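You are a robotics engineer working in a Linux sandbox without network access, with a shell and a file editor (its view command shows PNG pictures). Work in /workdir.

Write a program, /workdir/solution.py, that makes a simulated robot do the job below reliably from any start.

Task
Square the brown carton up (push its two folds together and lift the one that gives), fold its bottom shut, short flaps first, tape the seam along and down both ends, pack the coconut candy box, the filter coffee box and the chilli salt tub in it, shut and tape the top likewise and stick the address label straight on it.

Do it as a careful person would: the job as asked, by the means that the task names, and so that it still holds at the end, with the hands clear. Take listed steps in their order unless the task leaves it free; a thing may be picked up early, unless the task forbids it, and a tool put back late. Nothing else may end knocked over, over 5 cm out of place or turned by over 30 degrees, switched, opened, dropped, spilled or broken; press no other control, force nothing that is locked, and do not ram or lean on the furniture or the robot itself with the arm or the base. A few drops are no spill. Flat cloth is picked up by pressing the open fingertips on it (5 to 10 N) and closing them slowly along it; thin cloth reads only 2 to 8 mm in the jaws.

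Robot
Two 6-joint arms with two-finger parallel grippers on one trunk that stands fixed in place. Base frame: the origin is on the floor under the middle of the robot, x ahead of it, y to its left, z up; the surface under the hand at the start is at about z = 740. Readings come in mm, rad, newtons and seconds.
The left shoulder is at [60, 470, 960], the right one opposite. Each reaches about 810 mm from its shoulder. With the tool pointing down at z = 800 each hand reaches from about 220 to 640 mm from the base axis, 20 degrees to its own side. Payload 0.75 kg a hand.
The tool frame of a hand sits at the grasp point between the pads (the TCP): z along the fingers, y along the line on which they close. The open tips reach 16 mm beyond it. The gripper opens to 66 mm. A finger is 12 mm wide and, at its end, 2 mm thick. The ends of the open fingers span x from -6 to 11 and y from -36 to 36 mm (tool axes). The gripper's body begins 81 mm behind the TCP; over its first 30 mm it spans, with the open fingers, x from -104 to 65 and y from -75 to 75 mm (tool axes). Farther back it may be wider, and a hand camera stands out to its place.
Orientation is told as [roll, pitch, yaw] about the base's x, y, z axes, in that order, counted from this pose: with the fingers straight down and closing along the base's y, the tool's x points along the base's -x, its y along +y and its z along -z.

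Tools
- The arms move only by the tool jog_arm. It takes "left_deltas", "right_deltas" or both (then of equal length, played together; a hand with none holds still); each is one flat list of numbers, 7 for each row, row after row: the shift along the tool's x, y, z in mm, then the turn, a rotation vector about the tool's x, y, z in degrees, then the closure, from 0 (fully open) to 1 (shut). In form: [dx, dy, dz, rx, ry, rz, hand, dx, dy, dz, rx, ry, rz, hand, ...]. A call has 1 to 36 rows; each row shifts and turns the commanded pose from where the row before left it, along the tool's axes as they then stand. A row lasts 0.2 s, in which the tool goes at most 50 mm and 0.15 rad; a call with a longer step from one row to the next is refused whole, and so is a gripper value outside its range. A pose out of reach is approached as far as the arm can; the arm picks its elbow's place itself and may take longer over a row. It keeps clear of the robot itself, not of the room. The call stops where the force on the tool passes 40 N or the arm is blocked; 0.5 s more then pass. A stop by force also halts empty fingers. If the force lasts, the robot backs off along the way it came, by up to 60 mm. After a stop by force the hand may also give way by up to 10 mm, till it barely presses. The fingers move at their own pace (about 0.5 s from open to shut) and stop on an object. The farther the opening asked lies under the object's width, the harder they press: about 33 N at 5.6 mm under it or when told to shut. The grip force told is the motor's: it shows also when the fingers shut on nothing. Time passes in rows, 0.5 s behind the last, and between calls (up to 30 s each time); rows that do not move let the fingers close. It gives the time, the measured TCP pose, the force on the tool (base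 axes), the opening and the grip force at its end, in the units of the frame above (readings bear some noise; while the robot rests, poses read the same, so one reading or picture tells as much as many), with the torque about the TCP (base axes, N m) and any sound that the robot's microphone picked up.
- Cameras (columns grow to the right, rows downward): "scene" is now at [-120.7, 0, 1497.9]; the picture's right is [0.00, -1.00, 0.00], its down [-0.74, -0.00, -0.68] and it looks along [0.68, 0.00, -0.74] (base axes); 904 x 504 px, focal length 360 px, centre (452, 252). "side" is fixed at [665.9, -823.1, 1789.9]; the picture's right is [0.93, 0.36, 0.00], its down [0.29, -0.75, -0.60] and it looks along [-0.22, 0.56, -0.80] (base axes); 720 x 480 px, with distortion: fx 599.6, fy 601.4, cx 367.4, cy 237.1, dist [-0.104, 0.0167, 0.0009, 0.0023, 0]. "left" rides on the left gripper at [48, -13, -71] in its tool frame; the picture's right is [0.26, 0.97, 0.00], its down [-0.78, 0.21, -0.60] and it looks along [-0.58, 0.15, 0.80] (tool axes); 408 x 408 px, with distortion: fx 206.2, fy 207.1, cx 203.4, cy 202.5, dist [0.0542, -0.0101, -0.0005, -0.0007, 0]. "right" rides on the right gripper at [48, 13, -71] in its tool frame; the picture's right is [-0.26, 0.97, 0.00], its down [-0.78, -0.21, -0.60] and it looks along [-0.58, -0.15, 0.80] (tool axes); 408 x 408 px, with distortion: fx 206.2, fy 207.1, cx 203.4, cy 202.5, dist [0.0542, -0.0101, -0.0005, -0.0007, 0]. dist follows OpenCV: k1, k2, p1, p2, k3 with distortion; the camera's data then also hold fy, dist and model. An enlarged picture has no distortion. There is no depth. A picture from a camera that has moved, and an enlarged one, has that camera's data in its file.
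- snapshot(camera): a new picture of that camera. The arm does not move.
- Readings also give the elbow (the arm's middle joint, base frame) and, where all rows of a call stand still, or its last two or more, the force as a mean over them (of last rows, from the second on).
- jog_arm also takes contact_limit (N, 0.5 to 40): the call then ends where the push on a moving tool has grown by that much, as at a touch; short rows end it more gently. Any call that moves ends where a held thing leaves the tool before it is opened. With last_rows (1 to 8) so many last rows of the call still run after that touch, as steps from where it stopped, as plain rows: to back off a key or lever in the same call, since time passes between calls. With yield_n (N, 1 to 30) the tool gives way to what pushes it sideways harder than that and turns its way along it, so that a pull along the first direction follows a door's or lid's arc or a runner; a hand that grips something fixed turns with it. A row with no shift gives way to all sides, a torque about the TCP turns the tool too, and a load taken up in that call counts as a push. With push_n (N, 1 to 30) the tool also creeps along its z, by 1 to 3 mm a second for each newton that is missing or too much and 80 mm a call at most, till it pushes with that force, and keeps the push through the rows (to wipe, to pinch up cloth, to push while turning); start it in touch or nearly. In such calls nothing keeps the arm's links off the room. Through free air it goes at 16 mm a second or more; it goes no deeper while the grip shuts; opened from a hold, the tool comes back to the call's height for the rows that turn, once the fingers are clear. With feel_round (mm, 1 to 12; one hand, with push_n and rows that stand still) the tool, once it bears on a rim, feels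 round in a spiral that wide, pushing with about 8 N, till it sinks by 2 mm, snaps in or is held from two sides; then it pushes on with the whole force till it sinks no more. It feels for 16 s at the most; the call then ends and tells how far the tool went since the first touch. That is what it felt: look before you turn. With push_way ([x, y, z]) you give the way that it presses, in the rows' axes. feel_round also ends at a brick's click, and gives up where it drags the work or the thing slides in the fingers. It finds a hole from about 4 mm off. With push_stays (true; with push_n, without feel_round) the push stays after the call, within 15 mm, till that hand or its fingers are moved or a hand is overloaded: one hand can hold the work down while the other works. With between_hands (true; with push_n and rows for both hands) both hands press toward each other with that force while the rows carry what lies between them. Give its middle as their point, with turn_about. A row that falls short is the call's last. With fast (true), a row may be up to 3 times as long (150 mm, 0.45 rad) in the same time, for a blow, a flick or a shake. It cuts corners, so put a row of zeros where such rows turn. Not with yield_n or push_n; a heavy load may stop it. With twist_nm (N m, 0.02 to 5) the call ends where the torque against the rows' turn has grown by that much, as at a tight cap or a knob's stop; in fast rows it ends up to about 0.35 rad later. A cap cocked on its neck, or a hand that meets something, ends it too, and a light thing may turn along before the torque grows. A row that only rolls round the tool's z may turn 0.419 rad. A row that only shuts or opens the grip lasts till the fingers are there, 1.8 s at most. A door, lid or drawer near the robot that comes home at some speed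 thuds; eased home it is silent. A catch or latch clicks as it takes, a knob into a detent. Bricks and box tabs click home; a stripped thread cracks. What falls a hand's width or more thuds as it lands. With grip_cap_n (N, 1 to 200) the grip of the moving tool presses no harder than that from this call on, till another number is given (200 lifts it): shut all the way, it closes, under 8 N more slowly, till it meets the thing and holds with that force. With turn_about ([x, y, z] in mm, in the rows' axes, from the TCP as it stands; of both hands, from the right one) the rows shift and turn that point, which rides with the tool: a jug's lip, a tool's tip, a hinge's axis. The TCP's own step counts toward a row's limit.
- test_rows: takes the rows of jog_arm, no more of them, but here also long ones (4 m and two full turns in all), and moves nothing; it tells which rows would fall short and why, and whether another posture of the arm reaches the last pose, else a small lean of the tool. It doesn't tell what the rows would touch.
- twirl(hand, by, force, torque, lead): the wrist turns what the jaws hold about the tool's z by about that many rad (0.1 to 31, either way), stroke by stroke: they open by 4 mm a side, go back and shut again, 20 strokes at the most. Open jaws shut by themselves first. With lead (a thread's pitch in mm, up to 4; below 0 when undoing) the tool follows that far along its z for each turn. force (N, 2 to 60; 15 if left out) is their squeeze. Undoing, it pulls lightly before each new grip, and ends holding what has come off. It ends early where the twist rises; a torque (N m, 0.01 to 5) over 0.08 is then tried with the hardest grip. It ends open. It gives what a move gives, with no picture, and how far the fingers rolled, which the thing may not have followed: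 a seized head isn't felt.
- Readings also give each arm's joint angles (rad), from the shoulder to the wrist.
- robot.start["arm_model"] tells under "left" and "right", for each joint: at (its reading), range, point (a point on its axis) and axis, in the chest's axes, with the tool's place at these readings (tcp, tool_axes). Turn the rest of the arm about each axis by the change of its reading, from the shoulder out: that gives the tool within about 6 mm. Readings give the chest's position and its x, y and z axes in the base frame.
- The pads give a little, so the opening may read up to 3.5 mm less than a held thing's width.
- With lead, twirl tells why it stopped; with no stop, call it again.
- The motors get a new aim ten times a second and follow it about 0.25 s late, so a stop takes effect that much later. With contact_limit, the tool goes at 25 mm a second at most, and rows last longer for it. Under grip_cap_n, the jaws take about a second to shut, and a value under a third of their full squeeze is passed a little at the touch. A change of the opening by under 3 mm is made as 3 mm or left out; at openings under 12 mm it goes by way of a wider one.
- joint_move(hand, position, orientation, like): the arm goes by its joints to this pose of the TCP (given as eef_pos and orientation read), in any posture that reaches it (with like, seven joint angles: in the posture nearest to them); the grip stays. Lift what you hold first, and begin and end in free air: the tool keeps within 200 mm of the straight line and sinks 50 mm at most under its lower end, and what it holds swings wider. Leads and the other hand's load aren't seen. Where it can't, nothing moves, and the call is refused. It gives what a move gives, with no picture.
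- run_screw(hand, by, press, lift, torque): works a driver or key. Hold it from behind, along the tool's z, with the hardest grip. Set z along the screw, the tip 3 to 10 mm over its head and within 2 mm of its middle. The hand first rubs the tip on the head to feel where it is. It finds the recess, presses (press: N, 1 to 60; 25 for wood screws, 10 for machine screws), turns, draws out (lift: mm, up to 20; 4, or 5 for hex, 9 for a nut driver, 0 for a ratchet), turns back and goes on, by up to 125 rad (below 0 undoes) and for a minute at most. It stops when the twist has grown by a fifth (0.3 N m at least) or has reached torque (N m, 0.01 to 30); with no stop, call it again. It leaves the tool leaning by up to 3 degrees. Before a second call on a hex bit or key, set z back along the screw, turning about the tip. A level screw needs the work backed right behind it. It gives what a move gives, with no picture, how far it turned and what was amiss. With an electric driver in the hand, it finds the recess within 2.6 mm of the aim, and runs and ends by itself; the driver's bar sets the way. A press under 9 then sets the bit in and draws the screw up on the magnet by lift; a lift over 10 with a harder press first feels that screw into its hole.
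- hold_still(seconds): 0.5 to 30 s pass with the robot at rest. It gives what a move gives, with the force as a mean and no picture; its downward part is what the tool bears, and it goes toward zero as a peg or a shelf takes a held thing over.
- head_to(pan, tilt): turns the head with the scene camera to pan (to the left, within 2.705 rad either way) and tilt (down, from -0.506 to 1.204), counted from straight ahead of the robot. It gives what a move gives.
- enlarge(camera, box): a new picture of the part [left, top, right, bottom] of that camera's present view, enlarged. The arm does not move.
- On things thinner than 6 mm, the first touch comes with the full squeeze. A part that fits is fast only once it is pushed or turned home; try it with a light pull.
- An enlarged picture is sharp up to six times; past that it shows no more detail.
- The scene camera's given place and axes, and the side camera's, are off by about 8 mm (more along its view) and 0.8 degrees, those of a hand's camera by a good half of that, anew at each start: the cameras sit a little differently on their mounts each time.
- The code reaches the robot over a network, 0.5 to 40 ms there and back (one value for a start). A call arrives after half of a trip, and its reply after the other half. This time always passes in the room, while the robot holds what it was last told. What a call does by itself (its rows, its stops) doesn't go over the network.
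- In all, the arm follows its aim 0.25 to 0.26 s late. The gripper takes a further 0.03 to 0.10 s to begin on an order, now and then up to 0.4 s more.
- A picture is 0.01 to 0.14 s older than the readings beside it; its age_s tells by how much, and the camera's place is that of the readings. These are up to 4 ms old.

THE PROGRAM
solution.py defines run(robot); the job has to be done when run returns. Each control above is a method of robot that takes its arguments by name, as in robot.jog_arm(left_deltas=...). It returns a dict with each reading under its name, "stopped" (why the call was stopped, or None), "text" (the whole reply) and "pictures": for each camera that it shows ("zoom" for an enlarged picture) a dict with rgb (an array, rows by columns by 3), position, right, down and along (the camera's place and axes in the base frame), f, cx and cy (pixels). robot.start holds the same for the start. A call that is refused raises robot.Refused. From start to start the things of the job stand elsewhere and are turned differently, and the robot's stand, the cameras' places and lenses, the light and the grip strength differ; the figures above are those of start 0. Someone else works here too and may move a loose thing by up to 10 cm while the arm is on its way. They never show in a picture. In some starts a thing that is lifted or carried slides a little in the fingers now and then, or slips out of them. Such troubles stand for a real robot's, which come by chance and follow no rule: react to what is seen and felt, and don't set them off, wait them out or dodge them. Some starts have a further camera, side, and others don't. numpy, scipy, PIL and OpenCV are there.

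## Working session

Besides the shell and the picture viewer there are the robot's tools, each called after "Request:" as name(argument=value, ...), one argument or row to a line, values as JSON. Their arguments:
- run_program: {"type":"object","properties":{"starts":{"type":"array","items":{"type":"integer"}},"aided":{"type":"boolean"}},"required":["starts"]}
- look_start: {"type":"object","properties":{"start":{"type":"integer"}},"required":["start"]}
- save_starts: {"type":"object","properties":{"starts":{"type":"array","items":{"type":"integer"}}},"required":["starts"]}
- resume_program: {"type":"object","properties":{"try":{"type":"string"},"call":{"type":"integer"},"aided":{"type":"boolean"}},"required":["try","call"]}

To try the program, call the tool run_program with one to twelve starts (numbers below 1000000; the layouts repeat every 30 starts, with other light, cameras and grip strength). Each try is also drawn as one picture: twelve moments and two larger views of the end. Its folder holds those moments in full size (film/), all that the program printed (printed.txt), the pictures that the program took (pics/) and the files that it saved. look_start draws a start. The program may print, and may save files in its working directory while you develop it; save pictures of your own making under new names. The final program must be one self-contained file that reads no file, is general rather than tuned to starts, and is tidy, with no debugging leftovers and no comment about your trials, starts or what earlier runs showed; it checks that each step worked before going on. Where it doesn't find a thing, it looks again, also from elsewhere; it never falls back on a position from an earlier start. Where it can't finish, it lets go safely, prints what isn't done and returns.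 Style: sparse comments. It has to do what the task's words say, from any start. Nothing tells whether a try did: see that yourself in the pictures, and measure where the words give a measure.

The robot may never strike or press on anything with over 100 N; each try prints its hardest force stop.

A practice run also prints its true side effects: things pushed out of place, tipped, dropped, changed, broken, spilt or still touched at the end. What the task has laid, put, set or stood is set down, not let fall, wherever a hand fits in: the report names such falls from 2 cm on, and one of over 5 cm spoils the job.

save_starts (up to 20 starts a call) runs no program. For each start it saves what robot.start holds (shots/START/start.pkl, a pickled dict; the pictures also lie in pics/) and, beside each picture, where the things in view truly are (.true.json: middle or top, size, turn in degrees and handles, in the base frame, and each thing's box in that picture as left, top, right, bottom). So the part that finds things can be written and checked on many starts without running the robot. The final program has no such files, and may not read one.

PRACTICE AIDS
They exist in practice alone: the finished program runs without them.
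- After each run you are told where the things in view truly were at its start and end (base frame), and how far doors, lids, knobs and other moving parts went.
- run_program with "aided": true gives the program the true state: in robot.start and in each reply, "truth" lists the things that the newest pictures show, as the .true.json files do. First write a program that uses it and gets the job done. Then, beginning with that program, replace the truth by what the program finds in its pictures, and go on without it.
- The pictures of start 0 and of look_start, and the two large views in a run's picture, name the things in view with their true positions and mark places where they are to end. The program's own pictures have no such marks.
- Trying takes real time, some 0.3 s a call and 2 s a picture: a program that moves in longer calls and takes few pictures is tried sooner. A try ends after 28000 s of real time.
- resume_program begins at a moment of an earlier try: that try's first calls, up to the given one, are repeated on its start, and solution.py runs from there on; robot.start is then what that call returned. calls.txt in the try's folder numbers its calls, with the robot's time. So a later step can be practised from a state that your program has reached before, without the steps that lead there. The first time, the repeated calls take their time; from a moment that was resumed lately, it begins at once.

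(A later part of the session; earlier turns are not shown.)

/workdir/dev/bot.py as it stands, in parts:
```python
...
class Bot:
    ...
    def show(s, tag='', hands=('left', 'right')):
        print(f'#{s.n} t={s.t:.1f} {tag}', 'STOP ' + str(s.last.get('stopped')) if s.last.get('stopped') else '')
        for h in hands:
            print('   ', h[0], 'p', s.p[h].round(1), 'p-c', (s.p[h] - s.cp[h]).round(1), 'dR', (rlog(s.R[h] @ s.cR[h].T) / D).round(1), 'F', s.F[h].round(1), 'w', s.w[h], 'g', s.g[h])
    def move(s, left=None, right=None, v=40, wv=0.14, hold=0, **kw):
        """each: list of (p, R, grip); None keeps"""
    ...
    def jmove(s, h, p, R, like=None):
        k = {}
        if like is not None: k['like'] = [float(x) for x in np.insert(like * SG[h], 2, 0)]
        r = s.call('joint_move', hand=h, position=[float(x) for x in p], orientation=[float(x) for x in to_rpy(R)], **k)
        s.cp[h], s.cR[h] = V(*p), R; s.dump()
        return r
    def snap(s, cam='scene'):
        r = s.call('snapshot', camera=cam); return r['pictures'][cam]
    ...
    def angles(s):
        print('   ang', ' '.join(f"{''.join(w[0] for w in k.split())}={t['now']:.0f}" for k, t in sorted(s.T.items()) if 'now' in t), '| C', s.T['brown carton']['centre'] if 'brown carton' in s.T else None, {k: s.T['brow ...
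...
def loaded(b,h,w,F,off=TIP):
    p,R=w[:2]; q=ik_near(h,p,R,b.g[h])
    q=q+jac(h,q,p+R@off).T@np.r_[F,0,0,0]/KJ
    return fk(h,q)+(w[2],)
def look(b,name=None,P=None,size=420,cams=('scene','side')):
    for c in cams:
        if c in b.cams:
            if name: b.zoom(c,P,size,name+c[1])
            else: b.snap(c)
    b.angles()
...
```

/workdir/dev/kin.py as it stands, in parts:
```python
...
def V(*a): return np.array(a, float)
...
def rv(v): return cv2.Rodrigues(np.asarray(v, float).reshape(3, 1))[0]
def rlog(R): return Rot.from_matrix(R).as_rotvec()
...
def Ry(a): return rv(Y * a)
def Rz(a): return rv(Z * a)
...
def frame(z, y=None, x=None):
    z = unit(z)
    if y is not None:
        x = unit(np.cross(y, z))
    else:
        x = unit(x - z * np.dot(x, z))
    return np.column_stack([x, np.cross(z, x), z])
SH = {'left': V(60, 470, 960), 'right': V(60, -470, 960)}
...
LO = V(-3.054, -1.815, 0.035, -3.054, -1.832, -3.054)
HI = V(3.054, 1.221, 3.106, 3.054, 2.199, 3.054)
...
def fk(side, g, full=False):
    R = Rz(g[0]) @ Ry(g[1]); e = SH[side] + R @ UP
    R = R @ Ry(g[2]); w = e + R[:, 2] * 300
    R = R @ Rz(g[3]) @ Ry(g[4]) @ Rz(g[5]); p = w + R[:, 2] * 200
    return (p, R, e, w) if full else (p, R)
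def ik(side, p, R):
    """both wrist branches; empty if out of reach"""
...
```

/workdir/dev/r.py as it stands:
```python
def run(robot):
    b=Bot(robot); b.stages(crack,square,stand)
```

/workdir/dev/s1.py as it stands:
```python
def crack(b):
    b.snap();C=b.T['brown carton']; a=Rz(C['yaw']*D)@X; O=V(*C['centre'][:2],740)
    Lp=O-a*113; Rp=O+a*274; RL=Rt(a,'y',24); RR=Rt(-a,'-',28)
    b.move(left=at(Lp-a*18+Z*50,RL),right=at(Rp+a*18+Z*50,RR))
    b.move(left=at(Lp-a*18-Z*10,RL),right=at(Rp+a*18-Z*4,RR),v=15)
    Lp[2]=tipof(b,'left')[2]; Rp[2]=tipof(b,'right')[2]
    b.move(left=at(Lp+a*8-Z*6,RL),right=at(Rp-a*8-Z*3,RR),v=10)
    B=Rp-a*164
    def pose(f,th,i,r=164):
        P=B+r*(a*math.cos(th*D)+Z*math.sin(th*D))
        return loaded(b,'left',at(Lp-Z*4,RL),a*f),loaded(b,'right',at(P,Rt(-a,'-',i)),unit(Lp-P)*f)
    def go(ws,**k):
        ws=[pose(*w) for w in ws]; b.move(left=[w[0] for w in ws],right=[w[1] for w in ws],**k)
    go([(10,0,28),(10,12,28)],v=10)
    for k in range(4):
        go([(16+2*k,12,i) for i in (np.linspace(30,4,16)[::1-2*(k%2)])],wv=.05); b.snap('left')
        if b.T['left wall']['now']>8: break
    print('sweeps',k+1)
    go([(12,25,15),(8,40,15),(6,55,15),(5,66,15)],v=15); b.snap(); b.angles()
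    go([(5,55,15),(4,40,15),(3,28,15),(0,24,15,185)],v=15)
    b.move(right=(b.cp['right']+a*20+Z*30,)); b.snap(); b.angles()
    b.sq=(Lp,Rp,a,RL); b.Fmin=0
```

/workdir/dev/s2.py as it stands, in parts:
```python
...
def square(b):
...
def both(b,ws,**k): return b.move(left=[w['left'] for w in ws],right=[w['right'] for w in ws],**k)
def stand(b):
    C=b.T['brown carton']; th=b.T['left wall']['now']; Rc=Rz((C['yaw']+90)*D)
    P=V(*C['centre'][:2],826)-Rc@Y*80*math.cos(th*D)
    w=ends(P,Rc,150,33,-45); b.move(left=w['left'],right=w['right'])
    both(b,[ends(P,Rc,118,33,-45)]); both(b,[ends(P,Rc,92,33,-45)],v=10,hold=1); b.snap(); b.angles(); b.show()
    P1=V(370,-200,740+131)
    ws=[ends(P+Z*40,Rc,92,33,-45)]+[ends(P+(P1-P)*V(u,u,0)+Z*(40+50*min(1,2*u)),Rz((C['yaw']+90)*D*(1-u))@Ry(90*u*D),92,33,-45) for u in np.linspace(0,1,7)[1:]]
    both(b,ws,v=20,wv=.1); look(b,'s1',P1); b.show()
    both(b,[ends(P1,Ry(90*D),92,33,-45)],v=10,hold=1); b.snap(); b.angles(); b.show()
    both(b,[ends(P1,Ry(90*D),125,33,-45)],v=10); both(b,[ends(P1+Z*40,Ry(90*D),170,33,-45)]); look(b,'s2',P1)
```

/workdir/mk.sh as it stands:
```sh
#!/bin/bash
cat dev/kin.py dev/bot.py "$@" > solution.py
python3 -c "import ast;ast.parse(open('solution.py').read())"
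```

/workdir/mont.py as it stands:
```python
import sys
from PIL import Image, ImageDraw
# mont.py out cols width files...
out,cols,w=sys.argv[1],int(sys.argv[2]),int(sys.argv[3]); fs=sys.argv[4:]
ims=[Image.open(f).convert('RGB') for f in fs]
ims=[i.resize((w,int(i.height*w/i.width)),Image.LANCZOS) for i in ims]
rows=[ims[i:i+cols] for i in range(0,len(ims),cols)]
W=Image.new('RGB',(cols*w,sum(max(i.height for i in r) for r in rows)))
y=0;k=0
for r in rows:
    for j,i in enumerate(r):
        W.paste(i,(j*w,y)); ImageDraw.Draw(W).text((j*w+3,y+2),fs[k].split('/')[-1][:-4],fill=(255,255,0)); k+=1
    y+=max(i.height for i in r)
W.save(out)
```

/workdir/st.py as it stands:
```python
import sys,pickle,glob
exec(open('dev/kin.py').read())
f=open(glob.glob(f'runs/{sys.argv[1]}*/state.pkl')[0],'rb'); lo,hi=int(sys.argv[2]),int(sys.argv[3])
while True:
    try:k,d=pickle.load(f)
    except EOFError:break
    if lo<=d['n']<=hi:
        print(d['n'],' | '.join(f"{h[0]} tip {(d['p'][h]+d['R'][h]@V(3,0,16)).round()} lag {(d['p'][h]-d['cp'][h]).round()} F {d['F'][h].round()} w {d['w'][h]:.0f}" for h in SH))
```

Request:
resume_program(
  try="runs/024_start16",
  call=15,
  aided=true,
)

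```text
start 16: the program ran to its end; ended at 67 s after 26 calls; force stops 1, the hardest at 40 N; side effects: parcel back top is still touched; picture: runs/027_start16/film.png
truly, at the start (base frame, mm): brown carton middle [450.0, -120.0, 742.0], turned -90.0 degrees; coconut candy box middle [414.0, 209.0, 757.0], turned 0.0 degrees; brown carton inside top [405.0, -120.0, 823.0], turned -90.0 degrees; filter coffee box middle [431.0, 281.0, 760.0], turned 179.0 degrees; chilli salt tub middle [314.0, 302.0, 763.0], turned 32.0 degrees; address label middle [555.0, 160.0, 815.0], turned -90.0 degrees; brown carton left bottom flap middle [363.0, -90.0, 748.0], turned to 0.0 degrees (shut 90.0, open 0.0); brown carton front bottom flap middle [359.0, -120.0, 742.0], turned to 0.0 degrees (shut 90.0, open 0.0); brown carton left wall middle [450.0, -90.0, 748.0], turned to 2.0 degrees (shut 90.0, open 0.0); brown carton back bottom flap middle [359.0, -280.0, 751.0], turned to 0.0 degrees (shut 90.0, open 0.0); brown carton left top flap middle [537.0, -90.0, 748.0], turned to 0.0 degrees (shut 90.0, open 0.0); brown carton back wall middle [450.0, -280.0, 751.0], turned to 178.0 degrees (shut 90.0, open 0.0); brown carton right bottom flap middle [363.0, -310.0, 745.0], turned to -0.0 degrees (shut 90.0, open 0.0); brown carton front top flap middle [541.0, -120.0, 742.0], turned to 0.0 degrees (shut 90.0, open 0.0); label feeder middle [581.0, 160.0, 777.0], turned -90.0 degrees; brown carton right wall middle [450.0, -310.0, 745.0], turned to 2.0 degrees (shut 90.0, open 0.0)
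truly, at the end (base frame, mm): brown carton middle [339.0, -202.0, 742.0], turned -98.0 degrees; coconut candy box middle [414.0, 209.0, 757.0], turned 0.0 degrees; filter coffee box middle [431.0, 281.0, 760.0], turned 179.0 degrees; chilli salt tub middle [314.0, 302.0, 763.0], turned 32.0 degrees; address label middle [555.0, 160.0, 815.0], turned -90.0 degrees; brown carton back top flap middle [418.0, -300.0, 878.0], turned to 2.0 degrees (shut 90.0, open 0.0); brown carton back wall middle [328.0, -288.0, 880.0], turned to 123.1 degrees (shut 90.0, open 0.0); brown carton right top flap middle [405.0, -367.0, 810.0], turned to 0.0 degrees (shut 90.0, open 0.0); brown carton right wall middle [319.0, -356.0, 810.0], turned to 56.9 degrees (shut 90.0, open 0.0); brown carton left wall middle [348.0, -135.0, 812.0], turned to 56.9 degrees (shut 90.0, open 0.0); brown carton back bottom flap middle [237.0, -276.0, 880.0], turned to -0.0 degrees (shut 90.0, open 0.0); brown carton right bottom flap middle [232.0, -344.0, 810.0], turned to -0.0 degrees (shut 90.0, open 0.0); brown carton left top flap middle [435.0, -146.0, 812.0], turned to -0.0 degrees (shut 90.0, open 0.0); brown carton left bottom flap middle [262.0, -123.0, 812.0], turned to -0.0 degrees (shut 90.0, open 0.0); red tape gun middle [469.0, -536.0, 769.0], turned 10.0 degrees; brown carton front top flap middle [430.0, -214.0, 742.0], turned to 0.5 degrees (shut 90.0, open 0.0)
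truly, parts that move: brown carton left bottom flap turns from 90 (shut) to 0 (open) degrees: 0 at the start, 0 to 0 on the way, -0 at the end; brown carton front bottom flap turns from 90 (shut) to 0 (open) degrees: 0 at the start, 0 to 0.9 on the way, 0.9 at the end; brown carton left wall turns from 90 (shut) to 0 (open) degrees: 2 at the start, 2 to 135 on the way, 56.9 at the end; brown carton back bottom flap turns from 90 (shut) to 0 (open) degrees: 0 at the start, 0 to 0 on the way, -0 at the end; brown carton left top flap turns from 90 (shut) to 0 (open) degrees: 0 at the start, 0 to 0 on the way, -0 at the end; brown carton back wall turns from 90 (shut) to 0 (open) degrees: 178 at the start, 45 to 178 on the way, 123.1 at the end; brown carton right bottom flap turns from 90 (shut) to 0 (open) degrees: -0 at the start, -0 to -0 on the way, -0 at the end; brown carton front top flap turns from 90 (shut) to 0 (open) degrees: 0 at the start, 0 to 0.5 on the way, 0.5 at the end
restored ../024_start16/state.pkl 15 ['crack']
F [  8. -12. -11.] [ 0. -2.  4.]
   ang bbf=-0 btf=0 bw=80 fbf=1 ftf=0 lbf=-0 ltf=-0 lw=100 rbf=-0 rtf=-0 rw=100 | C [365.0, -236.0, 743.0] {'yaw': -88.0, 'tilt': 1}
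  top F [-6. -6.  7.]
   ang bbf=-0 btf=0 bw=45 fbf=1 ftf=0 lbf=-0 ltf=-0 lw=135 rbf=-0 rtf=-0 rw=135 | C [372.0, -231.0, 742.0] {'yaw': -87.0, 'tilt': 0}
   ang bbf=-0 btf=0 bw=88 fbf=1 ftf=0 lbf=-0 ltf=-0 lw=92 rbf=-0 rtf=-0 rw=92 | C [370.0, -235.0, 742.0] {'yaw': -88.0, 'tilt': 0}
MARK square call 27 t 50.5
   ang bbf=-0 btf=0 bw=71 fbf=1 ftf=0 lbf=-0 ltf=-0 lw=109 rbf=-0 rtf=-0 rw=109 | C [369.0, -237.0, 743.0] {'yaw': -97.0, 'tilt': 1}
#31 t=55.6  
    l p [396.6 -85.7 840. ] p-c [38.2 43.5  6.1] dR [-3.9 32.  17.7] F [-2.1 17.   5.1] w 43.7 g [-1.01  0.75  1.48 -2.4   0.09  2.72]
    r p [ 387.  -346.1  869.9] p-c [21.4 -9.5 36. ] dR [  2.2  25.6 -20.2] F [-7.5 -8.3  3.2] w 44.0 g [-0.09  0.17  2.51  1.69  0.87 -3.  ]
   ang bbf=-0 btf=5 bw=84 fbf=1 ftf=0 lbf=-0 ltf=-0 lw=96 rbf=-0 rtf=-0 rw=96 | C [371.0, -237.0, 742.0] {'yaw': -99.0, 'tilt': 0}
#34 t=60.4  
    l p [431.1 -55.  912.7] p-c [ 53.2  41.2 -11.2] dR [-4.7 32.  15. ] F [-10.5   8.2   3.8] w 44.0 g [-0.66  0.97  1.1  -1.65  1.19  0.69]
    r p [ 444.7 -319.2  948.6] p-c [ 66.8 -15.4  24.7] dR [  3.   24.7 -18.7] F [-5.8  0.1  6.1] w 43.7 g [-0.09  0.54  1.76  1.21  1.66 -1.06]
   ang bbf=-0 btf=9 bw=80 fbf=1 ftf=0 lbf=-0 ltf=-0 lw=100 rbf=-0 rtf=0 rw=100 | C [371.0, -237.0, 742.0] {'yaw': -99.0, 'tilt': 0}
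#36 t=62.7  
    l p [415.3 -60.  881.2] p-c [37.4 36.2  2.3] dR [-5.3 32.4 15.4] F [ 3.  -1.5  2.8] w 44.0 g [-0.69  1.    1.17 -1.72  1.18  0.79]
    r p [ 445.2 -312.   944.3] p-c [67.3 -8.2 65.4] dR [  7.2  20.6 -19.5] F [11.1  1.2 34.6] w 40.3 g [-0.09  0.54  1.8   1.27  1.64 -1.19]
STOPPED 37 stopped in row 3 (right hand): the force on the tool passed its limit at 40 N (the readings are from after the stop); the commanded pose is now the measured one
   ang bbf=-0 btf=2 bw=123 fbf=1 ftf=0 lbf=-0 ltf=-0 lw=57 rbf=-0 rtf=0 rw=57 | C [339.0, -202.0, 742.0] {'yaw': -98.0, 'tilt': 0}
MARK stand call 41 t 66.8
```

```bash
cd /workdir
cat >> dev/kin.py <<'EOF'
def between(a, b, v=40, wv=.14):
    w = rlog(a[1].T @ b[1])
    n = max(1, math.ceil(max(np.linalg.norm(b[0] - a[0]) / v, np.linalg.norm(w) / wv)))
    return [(a[0] + (b[0] - a[0]) * k / n, a[1] @ rv(w * k / n)) for k in range(1, n + 1)]
def wrap(a): return (a + math.pi) % (2 * math.pi) - math.pi
def follow(side, g, poses):
    """joints along straight moves through the poses; the least room to a limit (rad) and the last joints"""
    room = 9; cur = fk(side, g)
    for w in poses:
        for p, R in between(cur, w, 20, .07):
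            s = [g + wrap(q - g) for q in ik(side, p, R)]
            if not s: return -9, g
            q = min(s, key=lambda q: np.abs(q - g).sum())
            room = min(room, (q - LO).min(), (HI - q).min(), q[2] - .4, 1 - np.abs(q - g).max()); g = q
        cur = w
    return room, g
def branch(side, poses):
    """the posture at the first pose from which the rest has most room"""
    out = [(follow(side, q, poses)[0], q) for q in ik(side, *poses[0][:2])]
    return max(out, key=lambda o: o[0]) if out else (-9, None)
EOF
cat > t1.py <<'EOF'
exec(open('dev/kin.py').read())
TIP=V(3,0,16)
def at(P,R,grip=1,off=TIP): return (V(*P)-R@off,R,grip)
def ends(P,Rc,gap,inc,spin,sg):
    out={}
    for h,s in (('left',1),('right',-1)):
        R=Rc@Ry(spin*D)@frame(V(0,-s*math.cos(inc*D),-math.sin(inc*D)),x=-Z*sg)
        out[h]=at(P+Rc@Y*s*gap,R)
    return out
for sg in (1,-1):
  for P1 in (V(370,-200,871),V(340,-200,871),V(370,-170,871)):
    P=V(370,-235,826)
    ws=[ends(P+Z*60,np.eye(3),170,33,-45,sg),ends(P,np.eye(3),100,33,-45,sg)]+[ends(P+(P1-P)*V(u,u,0)+Z*(40+50*min(1,2*u)),Ry(90*u*D),100,33,-45,sg) for u in np.linspace(0,1,7)]+[ends(P1,Ry(90*D),100,33,-45,sg)]
    for h in SH:
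        ps=[w[h] for w in ws]
        for q in ik(h,*ps[0][:2]): r,g=follow(h,q,ps); print(sg,P1,h,q,'%.2f'%r,g)
EOF
python3 t1.py
```

```text
1 [ 370. -200.  871.] left [-1.01  0.56  1.8  -2.82  0.41 -2.51] -2.33 [-0.78  0.98  1.02 -1.32  1.11 -5.29]
1 [ 370. -200.  871.] left [-1.01  0.56  1.8   0.32 -0.41  0.63] 0.25 [-0.78  0.98  1.02  1.82 -1.11 -2.15]
1 [ 370. -200.  871.] right [-0.47  0.21  2.48  1.36  1.23  2.75] -1.67 [-0.02  0.54  1.92  0.98  1.53  4.62]
1 [ 370. -200.  871.] right [-0.47  0.21  2.48 -1.79 -1.23 -0.39] 0.23 [-0.02  0.54  1.92 -2.16 -1.53  1.48]
1 [ 340. -200.  871.] left [-1.01  0.56  1.8  -2.82  0.41 -2.51] -2.26 [-0.82  0.9   1.18 -1.38  1.06 -5.21]
1 [ 340. -200.  871.] left [-1.01  0.56  1.8   0.32 -0.41  0.63] 0.32 [-0.82  0.9   1.18  1.77 -1.06 -2.07]
1 [ 340. -200.  871.] right [-0.47  0.21  2.48  1.36  1.23  2.75] -1.62 [-0.03  0.47  2.04  0.98  1.5   4.57]
1 [ 340. -200.  871.] right [-0.47  0.21  2.48 -1.79 -1.23 -0.39] 0.27 [-0.03  0.47  2.04 -2.16 -1.5   1.43]
1 [ 370. -170.  871.] left [-1.01  0.56  1.8  -2.82  0.41 -2.51] -2.24 [-0.74  0.9   1.17 -1.34  1.12 -5.2 ]
1 [ 370. -170.  871.] left [-1.01  0.56  1.8   0.32 -0.41  0.63] 0.32 [-0.74  0.9   1.17  1.8  -1.12 -2.06]
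1 [ 370. -170.  871.] right [-0.47  0.21  2.48  1.36  1.23  2.75] -1.70 [0.05 0.54 1.92 1.04 1.49 4.65]
1 [ 370. -170.  871.] right [-0.47  0.21  2.48 -1.79 -1.23 -0.39] 0.28 [ 0.05  0.54  1.92 -2.11 -1.49  1.51]
-1 [ 370. -200.  871.] left [-1.    0.56  1.81 -2.81  0.42  0.62] 0.08 [-0.78  0.96  1.06 -1.33  1.1  -2.12]
-1 [ 370. -200.  871.] left [-1.    0.56  1.81  0.33 -0.42 -2.52] -2.30 [-0.78  0.96  1.06  1.81 -1.1  -5.26]
-1 [ 370. -200.  871.] right [-0.48  0.23  2.46  1.35  1.24 -0.4 ] 0.56 [-0.03  0.54  1.93  0.97  1.53  1.46]
-1 [ 370. -200.  871.] right [-0.48  0.23  2.46 -1.79 -1.24  2.74] -1.65 [-0.03  0.54  1.93 -2.17 -1.53  4.61]
-1 [ 340. -200.  871.] left [-1.    0.56  1.81 -2.81  0.42  0.62] 0.08 [-0.82  0.89  1.21 -1.39  1.05 -2.04]
-1 [ 340. -200.  871.] left [-1.    0.56  1.81  0.33 -0.42 -2.52] -2.23 [-0.82  0.89  1.21  1.75 -1.05 -5.19]
-1 [ 340. -200.  871.] right [-0.48  0.23  2.46  1.35  1.24 -0.4 ] 0.56 [-0.04  0.48  2.06  0.97  1.49  1.41]
-1 [ 340. -200.  871.] right [-0.48  0.23  2.46 -1.79 -1.24  2.74] -1.60 [-0.04  0.48  2.06 -2.17 -1.49  4.55]
-1 [ 370. -170.  871.] left [-1.    0.56  1.81 -2.81  0.42  0.62] 0.08 [-0.74  0.89  1.21 -1.36  1.12 -2.03]
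-1 [ 370. -170.  871.] left [-1.    0.56  1.81  0.33 -0.42 -2.52] -2.21 [-0.74  0.89  1.21  1.79 -1.12 -5.17]
-1 [ 370. -170.  871.] right [-0.48  0.23  2.46  1.35  1.24 -0.4 ] 0.56 [0.04 0.54 1.93 1.03 1.49 1.49]
-1 [ 370. -170.  871.] right [-0.48  0.23  2.46 -1.79 -1.24  2.74] -1.68 [ 0.04  0.54  1.93 -2.11 -1.49  4.63]
```

```bash
cd /workdir; cat >> dev/bot.py <<'EOF'
HOME = V(0, -.1, 1.45)
def park(b, h, q=None):
    """arm up on its own side, wrist joints as in q"""
    if np.abs(b.g[h][:3] - HOME).max() > .1:
        g = np.r_[HOME, b.g[h][3:]]; b.jmove(h, *fk(h, g), like=g)
    if q is not None:
        g = np.r_[HOME, q[3:]]; b.jmove(h, *fk(h, g), like=g)
def enter(b, h, poses):
    """bring the hand to the first pose, in a posture that can follow the rest"""
    if follow(h, b.g[h], poses)[0] > .12: return b.move(**{h: poses[0]})
    room, q = branch(h, poses)
    if room < .05: print('TIGHT', h, room)
    park(b, h, q); b.jmove(h, *poses[0][:2], like=q)
    b.move(**{h: poses[0]})
EOF
python3 - <<'EOF'
s=open('dev/s2.py').read()
s=s[:s.index('def stand')]+'''def stand(b):
    C=b.T['brown carton']; th=b.T['left wall']['now']; Rc=Rz((C['yaw']+90)*D)
    P=V(*C['centre'][:2],826)-Rc@Y*80*math.cos(th*D)
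    P1=V(350,-200,740+131)
    w0=[ends(P+Z*90,Rc,170,33,-45),ends(P,Rc,150,33,-45),ends(P,Rc,118,33,-45)]
    ws=[ends(P+Z*40,Rc,92,33,-45)]+[ends(P+(P1-P)*V(u,u,0)+Z*(40+50*min(1,2*u)),Rz((C['yaw']+90)*D*(1-u))@Ry(90*u*D),92,33,-45) for u in np.linspace(0,1,7)[1:]]
    b.move(right=(b.cp['right']+Z*40,))
    for h in SH: enter(b,h,[w[h] for w in w0+ws])
    both(b,w0[1:]); both(b,[ends(P,Rc,92,33,-45)],v=10,hold=1); b.snap(); b.angles(); b.show()
    both(b,ws,v=20,wv=.1); look(b,'s1',P1); b.show()
    both(b,[ends(P1,Ry(90*D),92,33,-45)],v=10,hold=1); b.snap(); b.angles(); b.show()
    both(b,[ends(P1,Ry(90*D),125,33,-45)],v=10); both(b,[ends(P1+Z*40,Ry(90*D),170,33,-45)]); look(b,'s2',P1)
'''
open('dev/s2.py','w').write(s)
EOF
./mk.sh dev/s1.py dev/s2.py dev/r.py; python3 -c "
exec(open('dev/kin.py').read());print(fk('left',V(0,-.1,1.45,0,0,0),True))"
```

```text
(array([ 577.16,  470.  , 1373.95]), array([[ 0.22,  0.  ,  0.98],
       [ 0.  ,  1.  ,  0.  ],
       [-0.98,  0.  ,  0.22]]), array([  89.3 ,  470.  , 1264.45]), array([ 382.02,  470.  , 1330.15]))
```

Request:
resume_program(
  try="runs/027_start16",
  call=27,
  aided=true,
)

```text
start 16: the program ran to its end; ended at 80 s after 22 calls; force stops 1, the hardest at 40 N; side effects: parcel right is still touched; picture: runs/028_start16/film.png
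truly, at the start (base frame, mm): brown carton middle [450.0, -120.0, 742.0], turned -90.0 degrees; coconut candy box middle [414.0, 209.0, 757.0], turned 0.0 degrees; brown carton inside top [405.0, -120.0, 823.0], turned -90.0 degrees; filter coffee box middle [431.0, 281.0, 760.0], turned 179.0 degrees; chilli salt tub middle [314.0, 302.0, 763.0], turned 32.0 degrees; address label middle [555.0, 160.0, 815.0], turned -90.0 degrees; brown carton left bottom flap middle [363.0, -90.0, 748.0], turned to 0.0 degrees (shut 90.0, open 0.0); brown carton front bottom flap middle [359.0, -120.0, 742.0], turned to 0.0 degrees (shut 90.0, open 0.0); brown carton left wall middle [450.0, -90.0, 748.0], turned to 2.0 degrees (shut 90.0, open 0.0); brown carton back bottom flap middle [359.0, -280.0, 751.0], turned to 0.0 degrees (shut 90.0, open 0.0); brown carton left top flap middle [537.0, -90.0, 748.0], turned to 0.0 degrees (shut 90.0, open 0.0); brown carton back wall middle [450.0, -280.0, 751.0], turned to 178.0 degrees (shut 90.0, open 0.0); brown carton right bottom flap middle [363.0, -310.0, 745.0], turned to -0.0 degrees (shut 90.0, open 0.0); brown carton front top flap middle [541.0, -120.0, 742.0], turned to 0.0 degrees (shut 90.0, open 0.0); label feeder middle [581.0, 160.0, 777.0], turned -90.0 degrees; brown carton right wall middle [450.0, -310.0, 745.0], turned to 2.0 degrees (shut 90.0, open 0.0)
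truly, at the end (base frame, mm): brown carton middle [367.0, -305.0, 742.0], turned -86.0 degrees; coconut candy box middle [414.0, 209.0, 757.0], turned 0.0 degrees; brown carton inside top [323.0, -308.0, 823.0], turned -86.0 degrees; filter coffee box middle [431.0, 281.0, 760.0], turned 179.0 degrees; chilli salt tub middle [314.0, 302.0, 763.0], turned 32.0 degrees; address label middle [555.0, 160.0, 815.0], turned -90.0 degrees; brown carton right wall middle [373.0, -387.0, 819.0], turned to 111.6 degrees (shut 90.0, open 0.0); brown carton right bottom flap middle [286.0, -393.0, 819.0], turned to -0.0 degrees (shut 90.0, open 0.0); brown carton back wall middle [363.0, -246.0, 894.0], turned to 68.4 degrees (shut 90.0, open 0.0); brown carton right top flap middle [460.0, -381.0, 819.0], turned to -0.0 degrees (shut 90.0, open 0.0); brown carton back bottom flap middle [272.0, -253.0, 894.0], turned to 0.1 degrees (shut 90.0, open 0.0); brown carton back top flap middle [454.0, -240.0, 894.0], turned to 0.1 degrees (shut 90.0, open 0.0); brown carton left wall middle [357.0, -164.0, 817.0], turned to 111.6 degrees (shut 90.0, open 0.0); brown carton front bottom flap middle [276.0, -312.0, 742.0], turned to 0.7 degrees (shut 90.0, open 0.0); brown carton left top flap middle [444.0, -158.0, 817.0], turned to -0.2 degrees (shut 90.0, open 0.0); brown carton left bottom flap middle [270.0, -171.0, 818.0], turned to 0.9 degrees (shut 90.0, open 0.0)
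truly, parts that move: brown carton left bottom flap turns from 90 (shut) to 0 (open) degrees: 0 at the start, 0 to 2.1 on the way, 0.9 at the end; brown carton front bottom flap turns from 90 (shut) to 0 (open) degrees: 0 at the start, 0 to 0.9 on the way, 0.7 at the end; brown carton left wall turns from 90 (shut) to 0 (open) degrees: 2 at the start, 2 to 135 on the way, 111.6 at the end; brown carton back bottom flap turns from 90 (shut) to 0 (open) degrees: 0 at the start, 0 to 0.1 on the way, 0.1 at the end; brown carton left top flap turns from 90 (shut) to 0 (open) degrees: 0 at the start, -0.2 to 0 on the way, -0.2 at the end; brown carton back wall turns from 90 (shut) to 0 (open) degrees: 178 at the start, 45 to 178 on the way, 68.4 at the end; brown carton right bottom flap turns from 90 (shut) to 0 (open) degrees: -0 at the start, -0 to -0 on the way, -0 at the end; brown carton front top flap turns from 90 (shut) to 0 (open) degrees: 0 at the start, 0 to 0 on the way, 0 at the end
restored ../027_start16/state.pkl 27 ['crack', 'square']
   ang bbf=-0 btf=0 bw=55 fbf=1 ftf=0 lbf=2 ltf=-0 lw=125 rbf=-0 rtf=-0 rw=125 | C [382.0, -228.0, 784.0] {'yaw': -94.0, 'tilt': 23}
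#39 t=68.9  
    l p [ 364.1 -116.6  818.3] p-c [  5.7  12.6 -15.6] dR [1.4 1.4 1. ] F [-5.3 13.4  3.6] w 44.0 g [-1.09  0.85  1.49 -0.01 -0.35  0.87]
    r p [ 368.1 -342.4  830.8] p-c [ 2.5 -5.8 -3.1] dR [-0.4  0.3 -0.7] F [ 3.1 -4.5  1.1] w 44.0 g [-0.17  0.45  2.51 -1.42 -1.13 -0.67]
   ang bbf=-0 btf=0 bw=45 fbf=1 ftf=0 lbf=1 ltf=-0 lw=135 rbf=0 rtf=-0 rw=135 | C [362.0, -265.0, 775.0] {'yaw': -85.0, 'tilt': 18}
#42 t=73.5  
    l p [356.5 -88.1 901.9] p-c [ -1.4   8.1 -22. ] dR [ 2.3  0.1 -0.6] F [-13.4  16.    1.2] w 43.7 g [-0.81  0.88  1.1   1.86 -1.09 -2.2 ]
    r p [ 359.1 -309.9  926. ] p-c [ 1.2 -6.1  2.1] dR [ 0.6 -0.1 -1.2] F [-5.7 -4.6 11. ] w 43.3 g [-0.03  0.37  2.   -2.14 -1.57  1.54]
STOPPED 43 stopped in row 6 (right hand): the force on the tool passed its limit at 40 N (the readings are from after the stop); the commanded pose is now the measured one
   ang bbf=-0 btf=0 bw=45 fbf=1 ftf=0 lbf=1 ltf=-0 lw=135 rbf=0 rtf=-0 rw=135 | C [367.0, -270.0, 759.0] {'yaw': -87.0, 'tilt': 9}
#44 t=75.8  
    l p [370.7 -76.1 850.7] p-c [0. 0. 0.] dR [0. 0. 0.] F [ 4.3 -2.4 -5.5] w 43.7 g [-0.78  0.97  1.1   1.85 -1.07 -2.13]
    r p [ 363.5 -300.3  913.4] p-c [0. 0. 0.] dR [0. 0. 0.] F [ 1.6 -0.7 -0.2] w 43.7 g [-0.01  0.44  2.   -2.09 -1.57  1.45]
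   ang bbf=0 btf=0 bw=68 fbf=1 ftf=0 lbf=1 ltf=-0 lw=112 rbf=-0 rtf=-0 rw=112 | C [367.0, -305.0, 742.0] {'yaw': -86.0, 'tilt': 0}
MARK stand call 49 t 80.1
```

```bash
cd /workdir; python3 mont.py v/a.png 3 520 runs/028_start16/film/0[3-8]*.png runs/028_start16/s1*.png; python3 st.py 028 28 45
```

```text
28 l tip [369.   1. 869.] lag [-1. -2. -5.] F [ 3. -4. -4.] w 0 | r tip [ 367. -386.  997.] lag [-3.  1. -7.] F [-0.  0. -5.] w 40
29 l tip [ 569.  347. 1306.] lag [  9.  -2. -22.] F [-0. -1. -5.] w 0 | r tip [ 367. -386.  998.] lag [-3.  1. -6.] F [-1.  0. -6.] w 40
30 l tip [ 581.  457. 1419.] lag [ 14.  -1. -21.] F [-1. -1. -4.] w 0 | r tip [ 367. -386.  999.] lag [-2.  1. -6.] F [ 1.  1. -5.] w 40
31 l tip [364. -61. 909.] lag [ 0.  2. -7.] F [ 2. -2.  4.] w 0 | r tip [ 367. -387.  999.] lag [-2.  1. -5.] F [ 2.  0. -4.] w 40
32 l tip [364. -60. 909.] lag [ 0.  2. -7.] F [1. 0. 0.] w 44 | r tip [ 367. -387. 1000.] lag [-2.  1. -5.] F [ 1.  0. -4.] w 40
33 l tip [364. -60. 909.] lag [ 0.  2. -7.] F [1. 0. 1.] w 44 | r tip [ 452. -357. 1153.] lag [ -1.  -3. -10.] F [-8.  0. -7.] w 40
34 l tip [364. -60. 909.] lag [ 0.  2. -7.] F [2. 1. 0.] w 44 | r tip [ 460. -270. 1282.] lag [  2.   2. -10.] F [-9.  1. -6.] w 40
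35 l tip [364. -60. 909.] lag [ 0.  2. -7.] F [ 1.  1. -1.] w 44 | r tip [ 375. -402.  914.] lag [-0.  0. -2.] F [ 2. -1.  3.] w 40
36 l tip [364. -60. 909.] lag [ 0.  2. -7.] F [ 0. -0.  1.] w 44 | r tip [ 375. -402.  914.] lag [-1.  1. -2.] F [-0.  1.  3.] w 44
37 l tip [ 363. -106.  813.] lag [ -2.   8. -13.] F [-4.  8.  4.] w 44 | r tip [ 374. -353.  824.] lag [ 0. -3. -2.] F [ 3. -2.  2.] w 44
38 l tip [ 372. -128.  810.] lag [  6.  13. -16.] F [-5. 13.  4.] w 44 | r tip [ 376. -330.  823.] lag [ 2. -6. -3.] F [ 3. -4.  1.] w 44
40 l tip [348. -99. 894.] lag [ -1.   8. -22.] F [-13.  16.   1.] w 44 | r tip [ 351. -298.  918.] lag [ 1. -6.  2.] F [-6. -5. 11.] w 43
43 l tip [363. -87. 842.] lag [0. 0. 0.] F [ 4. -2. -6.] w 44 | r tip [ 356. -288.  906.] lag [0. 0. 0.] F [ 2. -1. -0.] w 44
45 l tip [347. -78. 872.] lag [-3. -3.  1.] F [ 10. -10.  -5.] w 44 | r tip [ 351. -324.  875.] lag [1. 1. 4.] F [-2.  1.  3.] w 44
```

View /workdir/v/a.png

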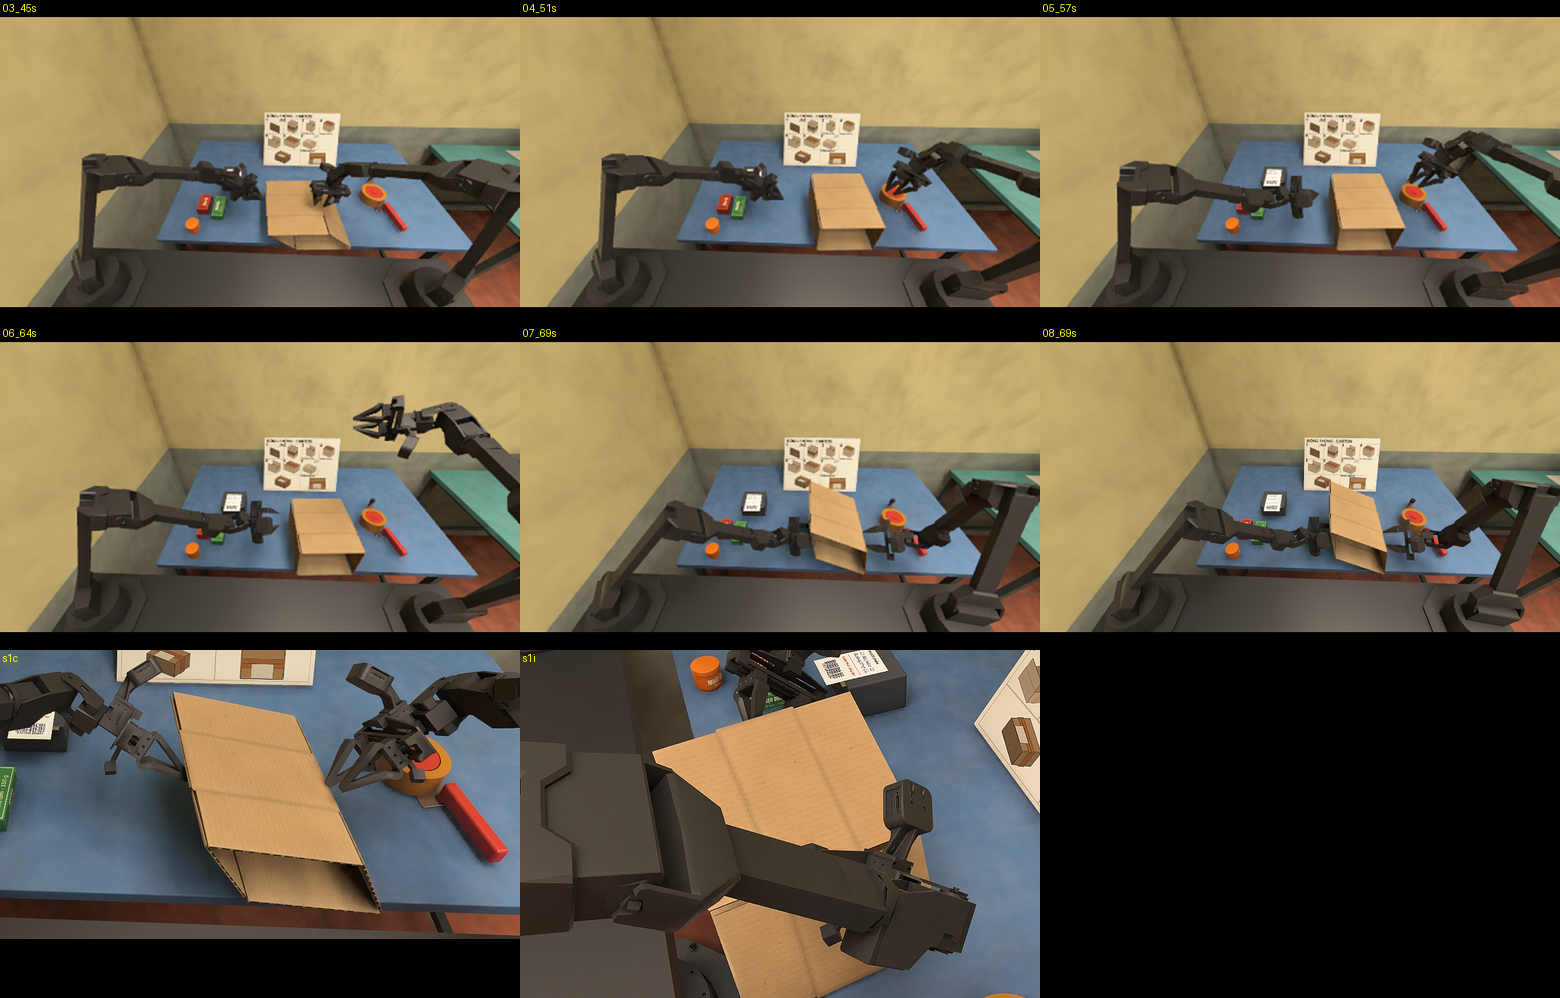

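```bash
cd /workdir; cat >> dev/bot.py <<'EOF'
def settle(b, ws, n=2, lim=25):
    """go to the poses and take out what the arms lag behind"""
    b.move(**ws)
    for _ in range(n):
        b.move(**{h: (b.cp[h] + np.clip(w[0] - b.p[h], -lim, lim) * .8, rv(rlog(w[1] @ b.R[h].T) * .7) @ b.cR[h]) for h, w in ws.items()})
    return {h: b.cp[h] - w[0] for h, w in ws.items()}
def shifted(ws, d): return {h: (w[0] + d[h],) + tuple(w[1:]) for h, w in ws.items()}
EOF
python3 - <<'EOF'
s=open('dev/s2.py').read()
s=s[:s.index('def stand')].replace('w=44','w=62')+'''def stand(b):
    C=b.T['brown carton']; th=b.T['left wall']['now']; Rc=Rz((C['yaw']+90)*D)
    P=V(*C['centre'][:2],855)-Rc@Y*110*math.cos(th*D)
    P1=V(360,-170,740+131)
    def way(u,gap=95,up=0):
        return ends(P+(P1+X*30-P)*V(u,u,0)+Z*(up+(871-855)*u),Rz((C['yaw']+90)*D*(1-u))@Ry(90*u*D),gap,20*u,-90)
    w0=[way(0,170,90),way(0,150),way(0,130)]
    ws=[way(0,up=30)]+[way(u,up=30+40*min(1,2*u)) for u in np.linspace(0,1,7)[1:]]
    b.move(right=(b.cp['right']+Z*40,))
    for h in SH: enter(b,h,[w[h] for w in w0+ws])
    both(b,w0[1:2]); d=settle(b,w0[2],1); b.show(); d={h:d[h]*V(1,0,1) for h in d}
    both(b,[shifted(way(0,110),d)],v=10); b.snap(); b.angles()
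    both(b,[shifted(way(0),d)],v=10,hold=1); b.snap(); b.angles(); b.show()
    both(b,[shifted(w,d) for w in ws],v=20,wv=.1); look(b,'s1',P1); b.show()
    both(b,[shifted(way(1),d)],v=10,hold=1); b.snap(); b.angles(); b.show()
    both(b,[way(1,125)],v=10); both(b,[way(1,170,40)]); look(b,'s2',P1)
'''
open('dev/s2.py','w').write(s)
s=open('dev/bot.py').read()
s=s.replace("HOME = V(0, -.1, 1.45)","HOME = V(0, -.1, 1.8)")
open('dev/bot.py','w').write(s)
EOF
./mk.sh dev/s1.py dev/s2.py dev/r.py
```

```text
(no output)
```

Request:
resume_program(
  try="runs/027_start16",
  call=27,
  aided=true,
)

```text
start 16: the program ran to its end; ended at 82 s after 26 calls; force stops 0; side effects: parcel back top is still touched; parcel does not stay where it was left; picture: runs/029_start16/film.png
truly, at the start (base frame, mm): brown carton middle [450.0, -120.0, 742.0], turned -90.0 degrees; coconut candy box middle [414.0, 209.0, 757.0], turned 0.0 degrees; brown carton inside top [405.0, -120.0, 823.0], turned -90.0 degrees; filter coffee box middle [431.0, 281.0, 760.0], turned 179.0 degrees; chilli salt tub middle [314.0, 302.0, 763.0], turned 32.0 degrees; address label middle [555.0, 160.0, 815.0], turned -90.0 degrees; brown carton left bottom flap middle [363.0, -90.0, 748.0], turned to 0.0 degrees (shut 90.0, open 0.0); brown carton front bottom flap middle [359.0, -120.0, 742.0], turned to 0.0 degrees (shut 90.0, open 0.0); brown carton left wall middle [450.0, -90.0, 748.0], turned to 2.0 degrees (shut 90.0, open 0.0); brown carton back bottom flap middle [359.0, -280.0, 751.0], turned to 0.0 degrees (shut 90.0, open 0.0); brown carton left top flap middle [537.0, -90.0, 748.0], turned to 0.0 degrees (shut 90.0, open 0.0); brown carton back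 wall middle [450.0, -280.0, 751.0], turned to 178.0 degrees (shut 90.0, open 0.0); brown carton right bottom flap middle [363.0, -310.0, 745.0], turned to -0.0 degrees (shut 90.0, open 0.0); brown carton front top flap middle [541.0, -120.0, 742.0], turned to 0.0 degrees (shut 90.0, open 0.0); label feeder middle [581.0, 160.0, 777.0], turned -90.0 degrees; brown carton right wall middle [450.0, -310.0, 745.0], turned to 2.0 degrees (shut 90.0, open 0.0)
truly, at the end (base frame, mm): brown carton middle [216.0, -185.0, 858.0], turned -112.0 degrees; coconut candy box middle [414.0, 209.0, 757.0], turned 0.0 degrees; brown carton inside top [264.0, -203.0, 935.0], turned -112.0 degrees; filter coffee box middle [431.0, 281.0, 760.0], turned 179.0 degrees; chilli salt tub middle [314.0, 302.0, 763.0], turned 32.0 degrees; address label middle [555.0, 160.0, 815.0], turned -90.0 degrees; brown carton back top flap middle [378.0, -282.0, 854.0], turned to -1.8 degrees (shut 90.0, open 0.0); brown carton back wall middle [337.0, -265.0, 934.0], turned to 100.9 degrees (shut 90.0, open 0.0); brown carton right top flap middle [272.0, -345.0, 820.0], turned to -0.1 degrees (shut 90.0, open 0.0); brown carton right wall middle [235.0, -328.0, 898.0], turned to 79.1 degrees (shut 90.0, open 0.0); brown carton left wall middle [319.0, -121.0, 894.0], turned to 79.1 degrees (shut 90.0, open 0.0); brown carton back bottom flap middle [298.0, -247.0, 1014.0], turned to 0.1 degrees (shut 90.0, open 0.0); brown carton left bottom flap middle [281.0, -104.0, 971.0], turned to -0.0 degrees (shut 90.0, open 0.0); brown carton left top flap middle [357.0, -138.0, 817.0], turned to 0.0 degrees (shut 90.0, open 0.0); brown carton right bottom flap middle [197.0, -311.0, 975.0], turned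 to 0.0 degrees (shut 90.0, open 0.0); brown carton front top flap middle [257.0, -203.0, 778.0], turned to 1.5 degrees (shut 90.0, open 0.0)
truly, parts that move: brown carton left bottom flap turns from 90 (shut) to 0 (open) degrees: 0 at the start, 0 to 0 on the way, -0 at the end; brown carton front bottom flap turns from 90 (shut) to 0 (open) degrees: 0 at the start, 0 to 0.9 on the way, 0.4 at the end; brown carton left wall turns from 90 (shut) to 0 (open) degrees: 2 at the start, 2 to 91.7 on the way, 79.1 at the end; brown carton back bottom flap turns from 90 (shut) to 0 (open) degrees: 0 at the start, 0 to 0.1 on the way, 0.1 at the end; brown carton left top flap turns from 90 (shut) to 0 (open) degrees: 0 at the start, 0 to 0 on the way, 0 at the end; brown carton back wall turns from 90 (shut) to 0 (open) degrees: 178 at the start, 88.3 to 178 on the way, 100.9 at the end; brown carton right bottom flap turns from 90 (shut) to 0 (open) degrees: -0 at the start, -0 to -0 on the way, 0 at the end; brown carton front top flap turns from 90 (shut) to 0 (open) degrees: 0 at the start, 0 to 3.4 on the way, 1.5 at the end
restored ../027_start16/state.pkl 27 ['crack', 'square']
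TIGHT right 0.01751015121226196
#39 t=68.8  
    l p [363.2 -84.2 847.4] p-c [ -0.9   6.4 -17.1] dR [1.9 0.7 0.4] F [-4.2  6.8  2.1] w 62.2 g [-0.88  0.94  1.54  0.78 -1.05  1.12]
    r p [ 370.4 -378.3  850.7] p-c [-1.8 -1.5 -7.6] dR [-0.1  1.4 -0. ] F [ 4.2 -3.2 -6.6] w 62.2 g [-0.33  0.75  2.1  -1.92 -1.67 -1.28]
   ang bbf=-0 btf=0 bw=89 fbf=1 ftf=0 lbf=-0 ltf=-0 lw=91 rbf=-0 rtf=-0 rw=91 | C [370.0, -224.0, 742.0] {'yaw': -88.0, 'tilt': 0}
   ang bbf=-0 btf=0 bw=89 fbf=1 ftf=0 lbf=-0 ltf=-0 lw=91 rbf=-0 rtf=-0 rw=91 | C [385.0, -223.0, 742.0] {'yaw': -93.0, 'tilt': 0}
#43 t=70.9  
    l p [ 392.1 -100.1  852.1] p-c [ 26.8  20.8 -12.4] dR [1.1 0.8 3.1] F [-6.9 20.7  8.2] w 62.2 g [-0.87  0.98  1.41  0.78 -0.96  1.06]
    r p [ 374.9 -360.2  851.1] p-c [  3.9 -17.4  -7.2] dR [-0.1  1.  -2.5] F [  2.3 -16.3  -6.3] w 62.2 g [-0.28  0.74  2.13 -1.83 -1.64 -1.3 ]
   ang bbf=0 btf=2 bw=89 fbf=0 ftf=3 lbf=-0 ltf=0 lw=91 rbf=0 rtf=-0 rw=91 | C [230.0, -145.0, 826.0] {'yaw': -115.0, 'tilt': 42}
#46 t=75.5  
    l p [387.1 -59.1 930.9] p-c [ -5.2   1.9 -27.9] dR [ 2.2  1.6 -0.1] F [-1.6  2.  -4.3] w 62.2 g [-0.81  0.62  1.51  1.51 -0.7  -1.17]
    r p [ 386.8 -280.5  942.5] p-c [ -3.4  -1.5 -10.1] dR [ 0.1  1.4 -0.2] F [-2.6 -0.2 -3.8] w 62.2 g [ 0.01  0.24  2.18 -1.8  -1.31  0.77]
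   ang bbf=0 btf=-1 bw=88 fbf=0 ftf=3 lbf=-0 ltf=0 lw=92 rbf=0 rtf=-0 rw=92 | C [212.0, -138.0, 865.0] {'yaw': -114.0, 'tilt': 73}
#48 t=78.2  
    l p [389.3 -60.7 880.9] p-c [-3.   0.3 -7.9] dR [0.9 0.5 0. ] F [-0.1 -0.7  4.4] w 62.2 g [-0.81  0.73  1.52  1.34 -0.73 -0.94]
    r p [ 392.9 -281.5  882.3] p-c [ 2.7 -2.5 -0.3] dR [ 0.   0.3 -0.8] F [ 2.5 -0.2  5.1] w 61.8 g [ 0.    0.42  2.19 -1.74 -1.26  0.57]
   ang bbf=0 btf=-2 bw=101 fbf=0 ftf=2 lbf=-0 ltf=0 lw=79 rbf=0 rtf=-0 rw=79 | C [217.0, -184.0, 858.0] {'yaw': -112.0, 'tilt': 62}
MARK stand call 53 t 82.0
```

```bash
cd /workdir; python3 - <<'EOF'
s=open('dev/s2.py').read()
s=s[:s.index('def stand')]+'''def stand(b):
    C=b.T['brown carton']; th=b.T['left wall']['now']; Rc=Rz((C['yaw']+90)*D)
    P=V(*C['centre'][:2],855)-Rc@Y*110*math.cos(th*D)
    P1=V(360,-170,740+131); d={h:0*Z for h in SH}
    def way(u,gap=112,up=0,f=0):
        Rk=Rz((C['yaw']+90)*D*(1-u))
        w=shifted(ends(P+(P1+X*30-P)*V(u,u,0)+Z*(up+(871-855)*u),Rk@Ry(90*u*D),gap,20*u,-90),d)
        return {h:loaded(b,h,w[h],Rk@Y*f*s) for h,s in (('left',-1),('right',1))} if f else w
    w0=[way(0,170,90),way(0,150),way(0,130)]
    ups=[(0,60)]+[(u,95) for u in np.linspace(0,1,7)[1:]]
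    b.move(right=(b.cp['right']+Z*40,))
    for h in SH: enter(b,h,[w[h] for w in w0+[way(u,up=up) for u,up in ups]])
    both(b,w0[1:2]); d=settle(b,w0[2],1); d={h:d[h]*V(0,0,1) for h in d}
    both(b,[way(0,114)],v=10)
    both(b,[way(0,f=9)],v=10,hold=1); b.snap(); b.angles(); b.show()
    both(b,[way(u,up=up,f=9) for u,up in ups[:4]],v=20,wv=.1); b.snap(); b.angles(); b.show()
    both(b,[way(u,up=up,f=9) for u,up in ups[4:]],v=20,wv=.1); look(b,'s1',P1); b.show()
    both(b,[way(1,f=9,up=-12)],v=10,hold=1); b.snap(); b.angles(); b.show()
    both(b,[way(1,125,up=-12)],v=10); both(b,[way(1,170,40)]); look(b,'s2',P1)
'''
open('dev/s2.py','w').write(s)
EOF
./mk.sh dev/s1.py dev/s2.py dev/r.py
```

```text
(no output)
```

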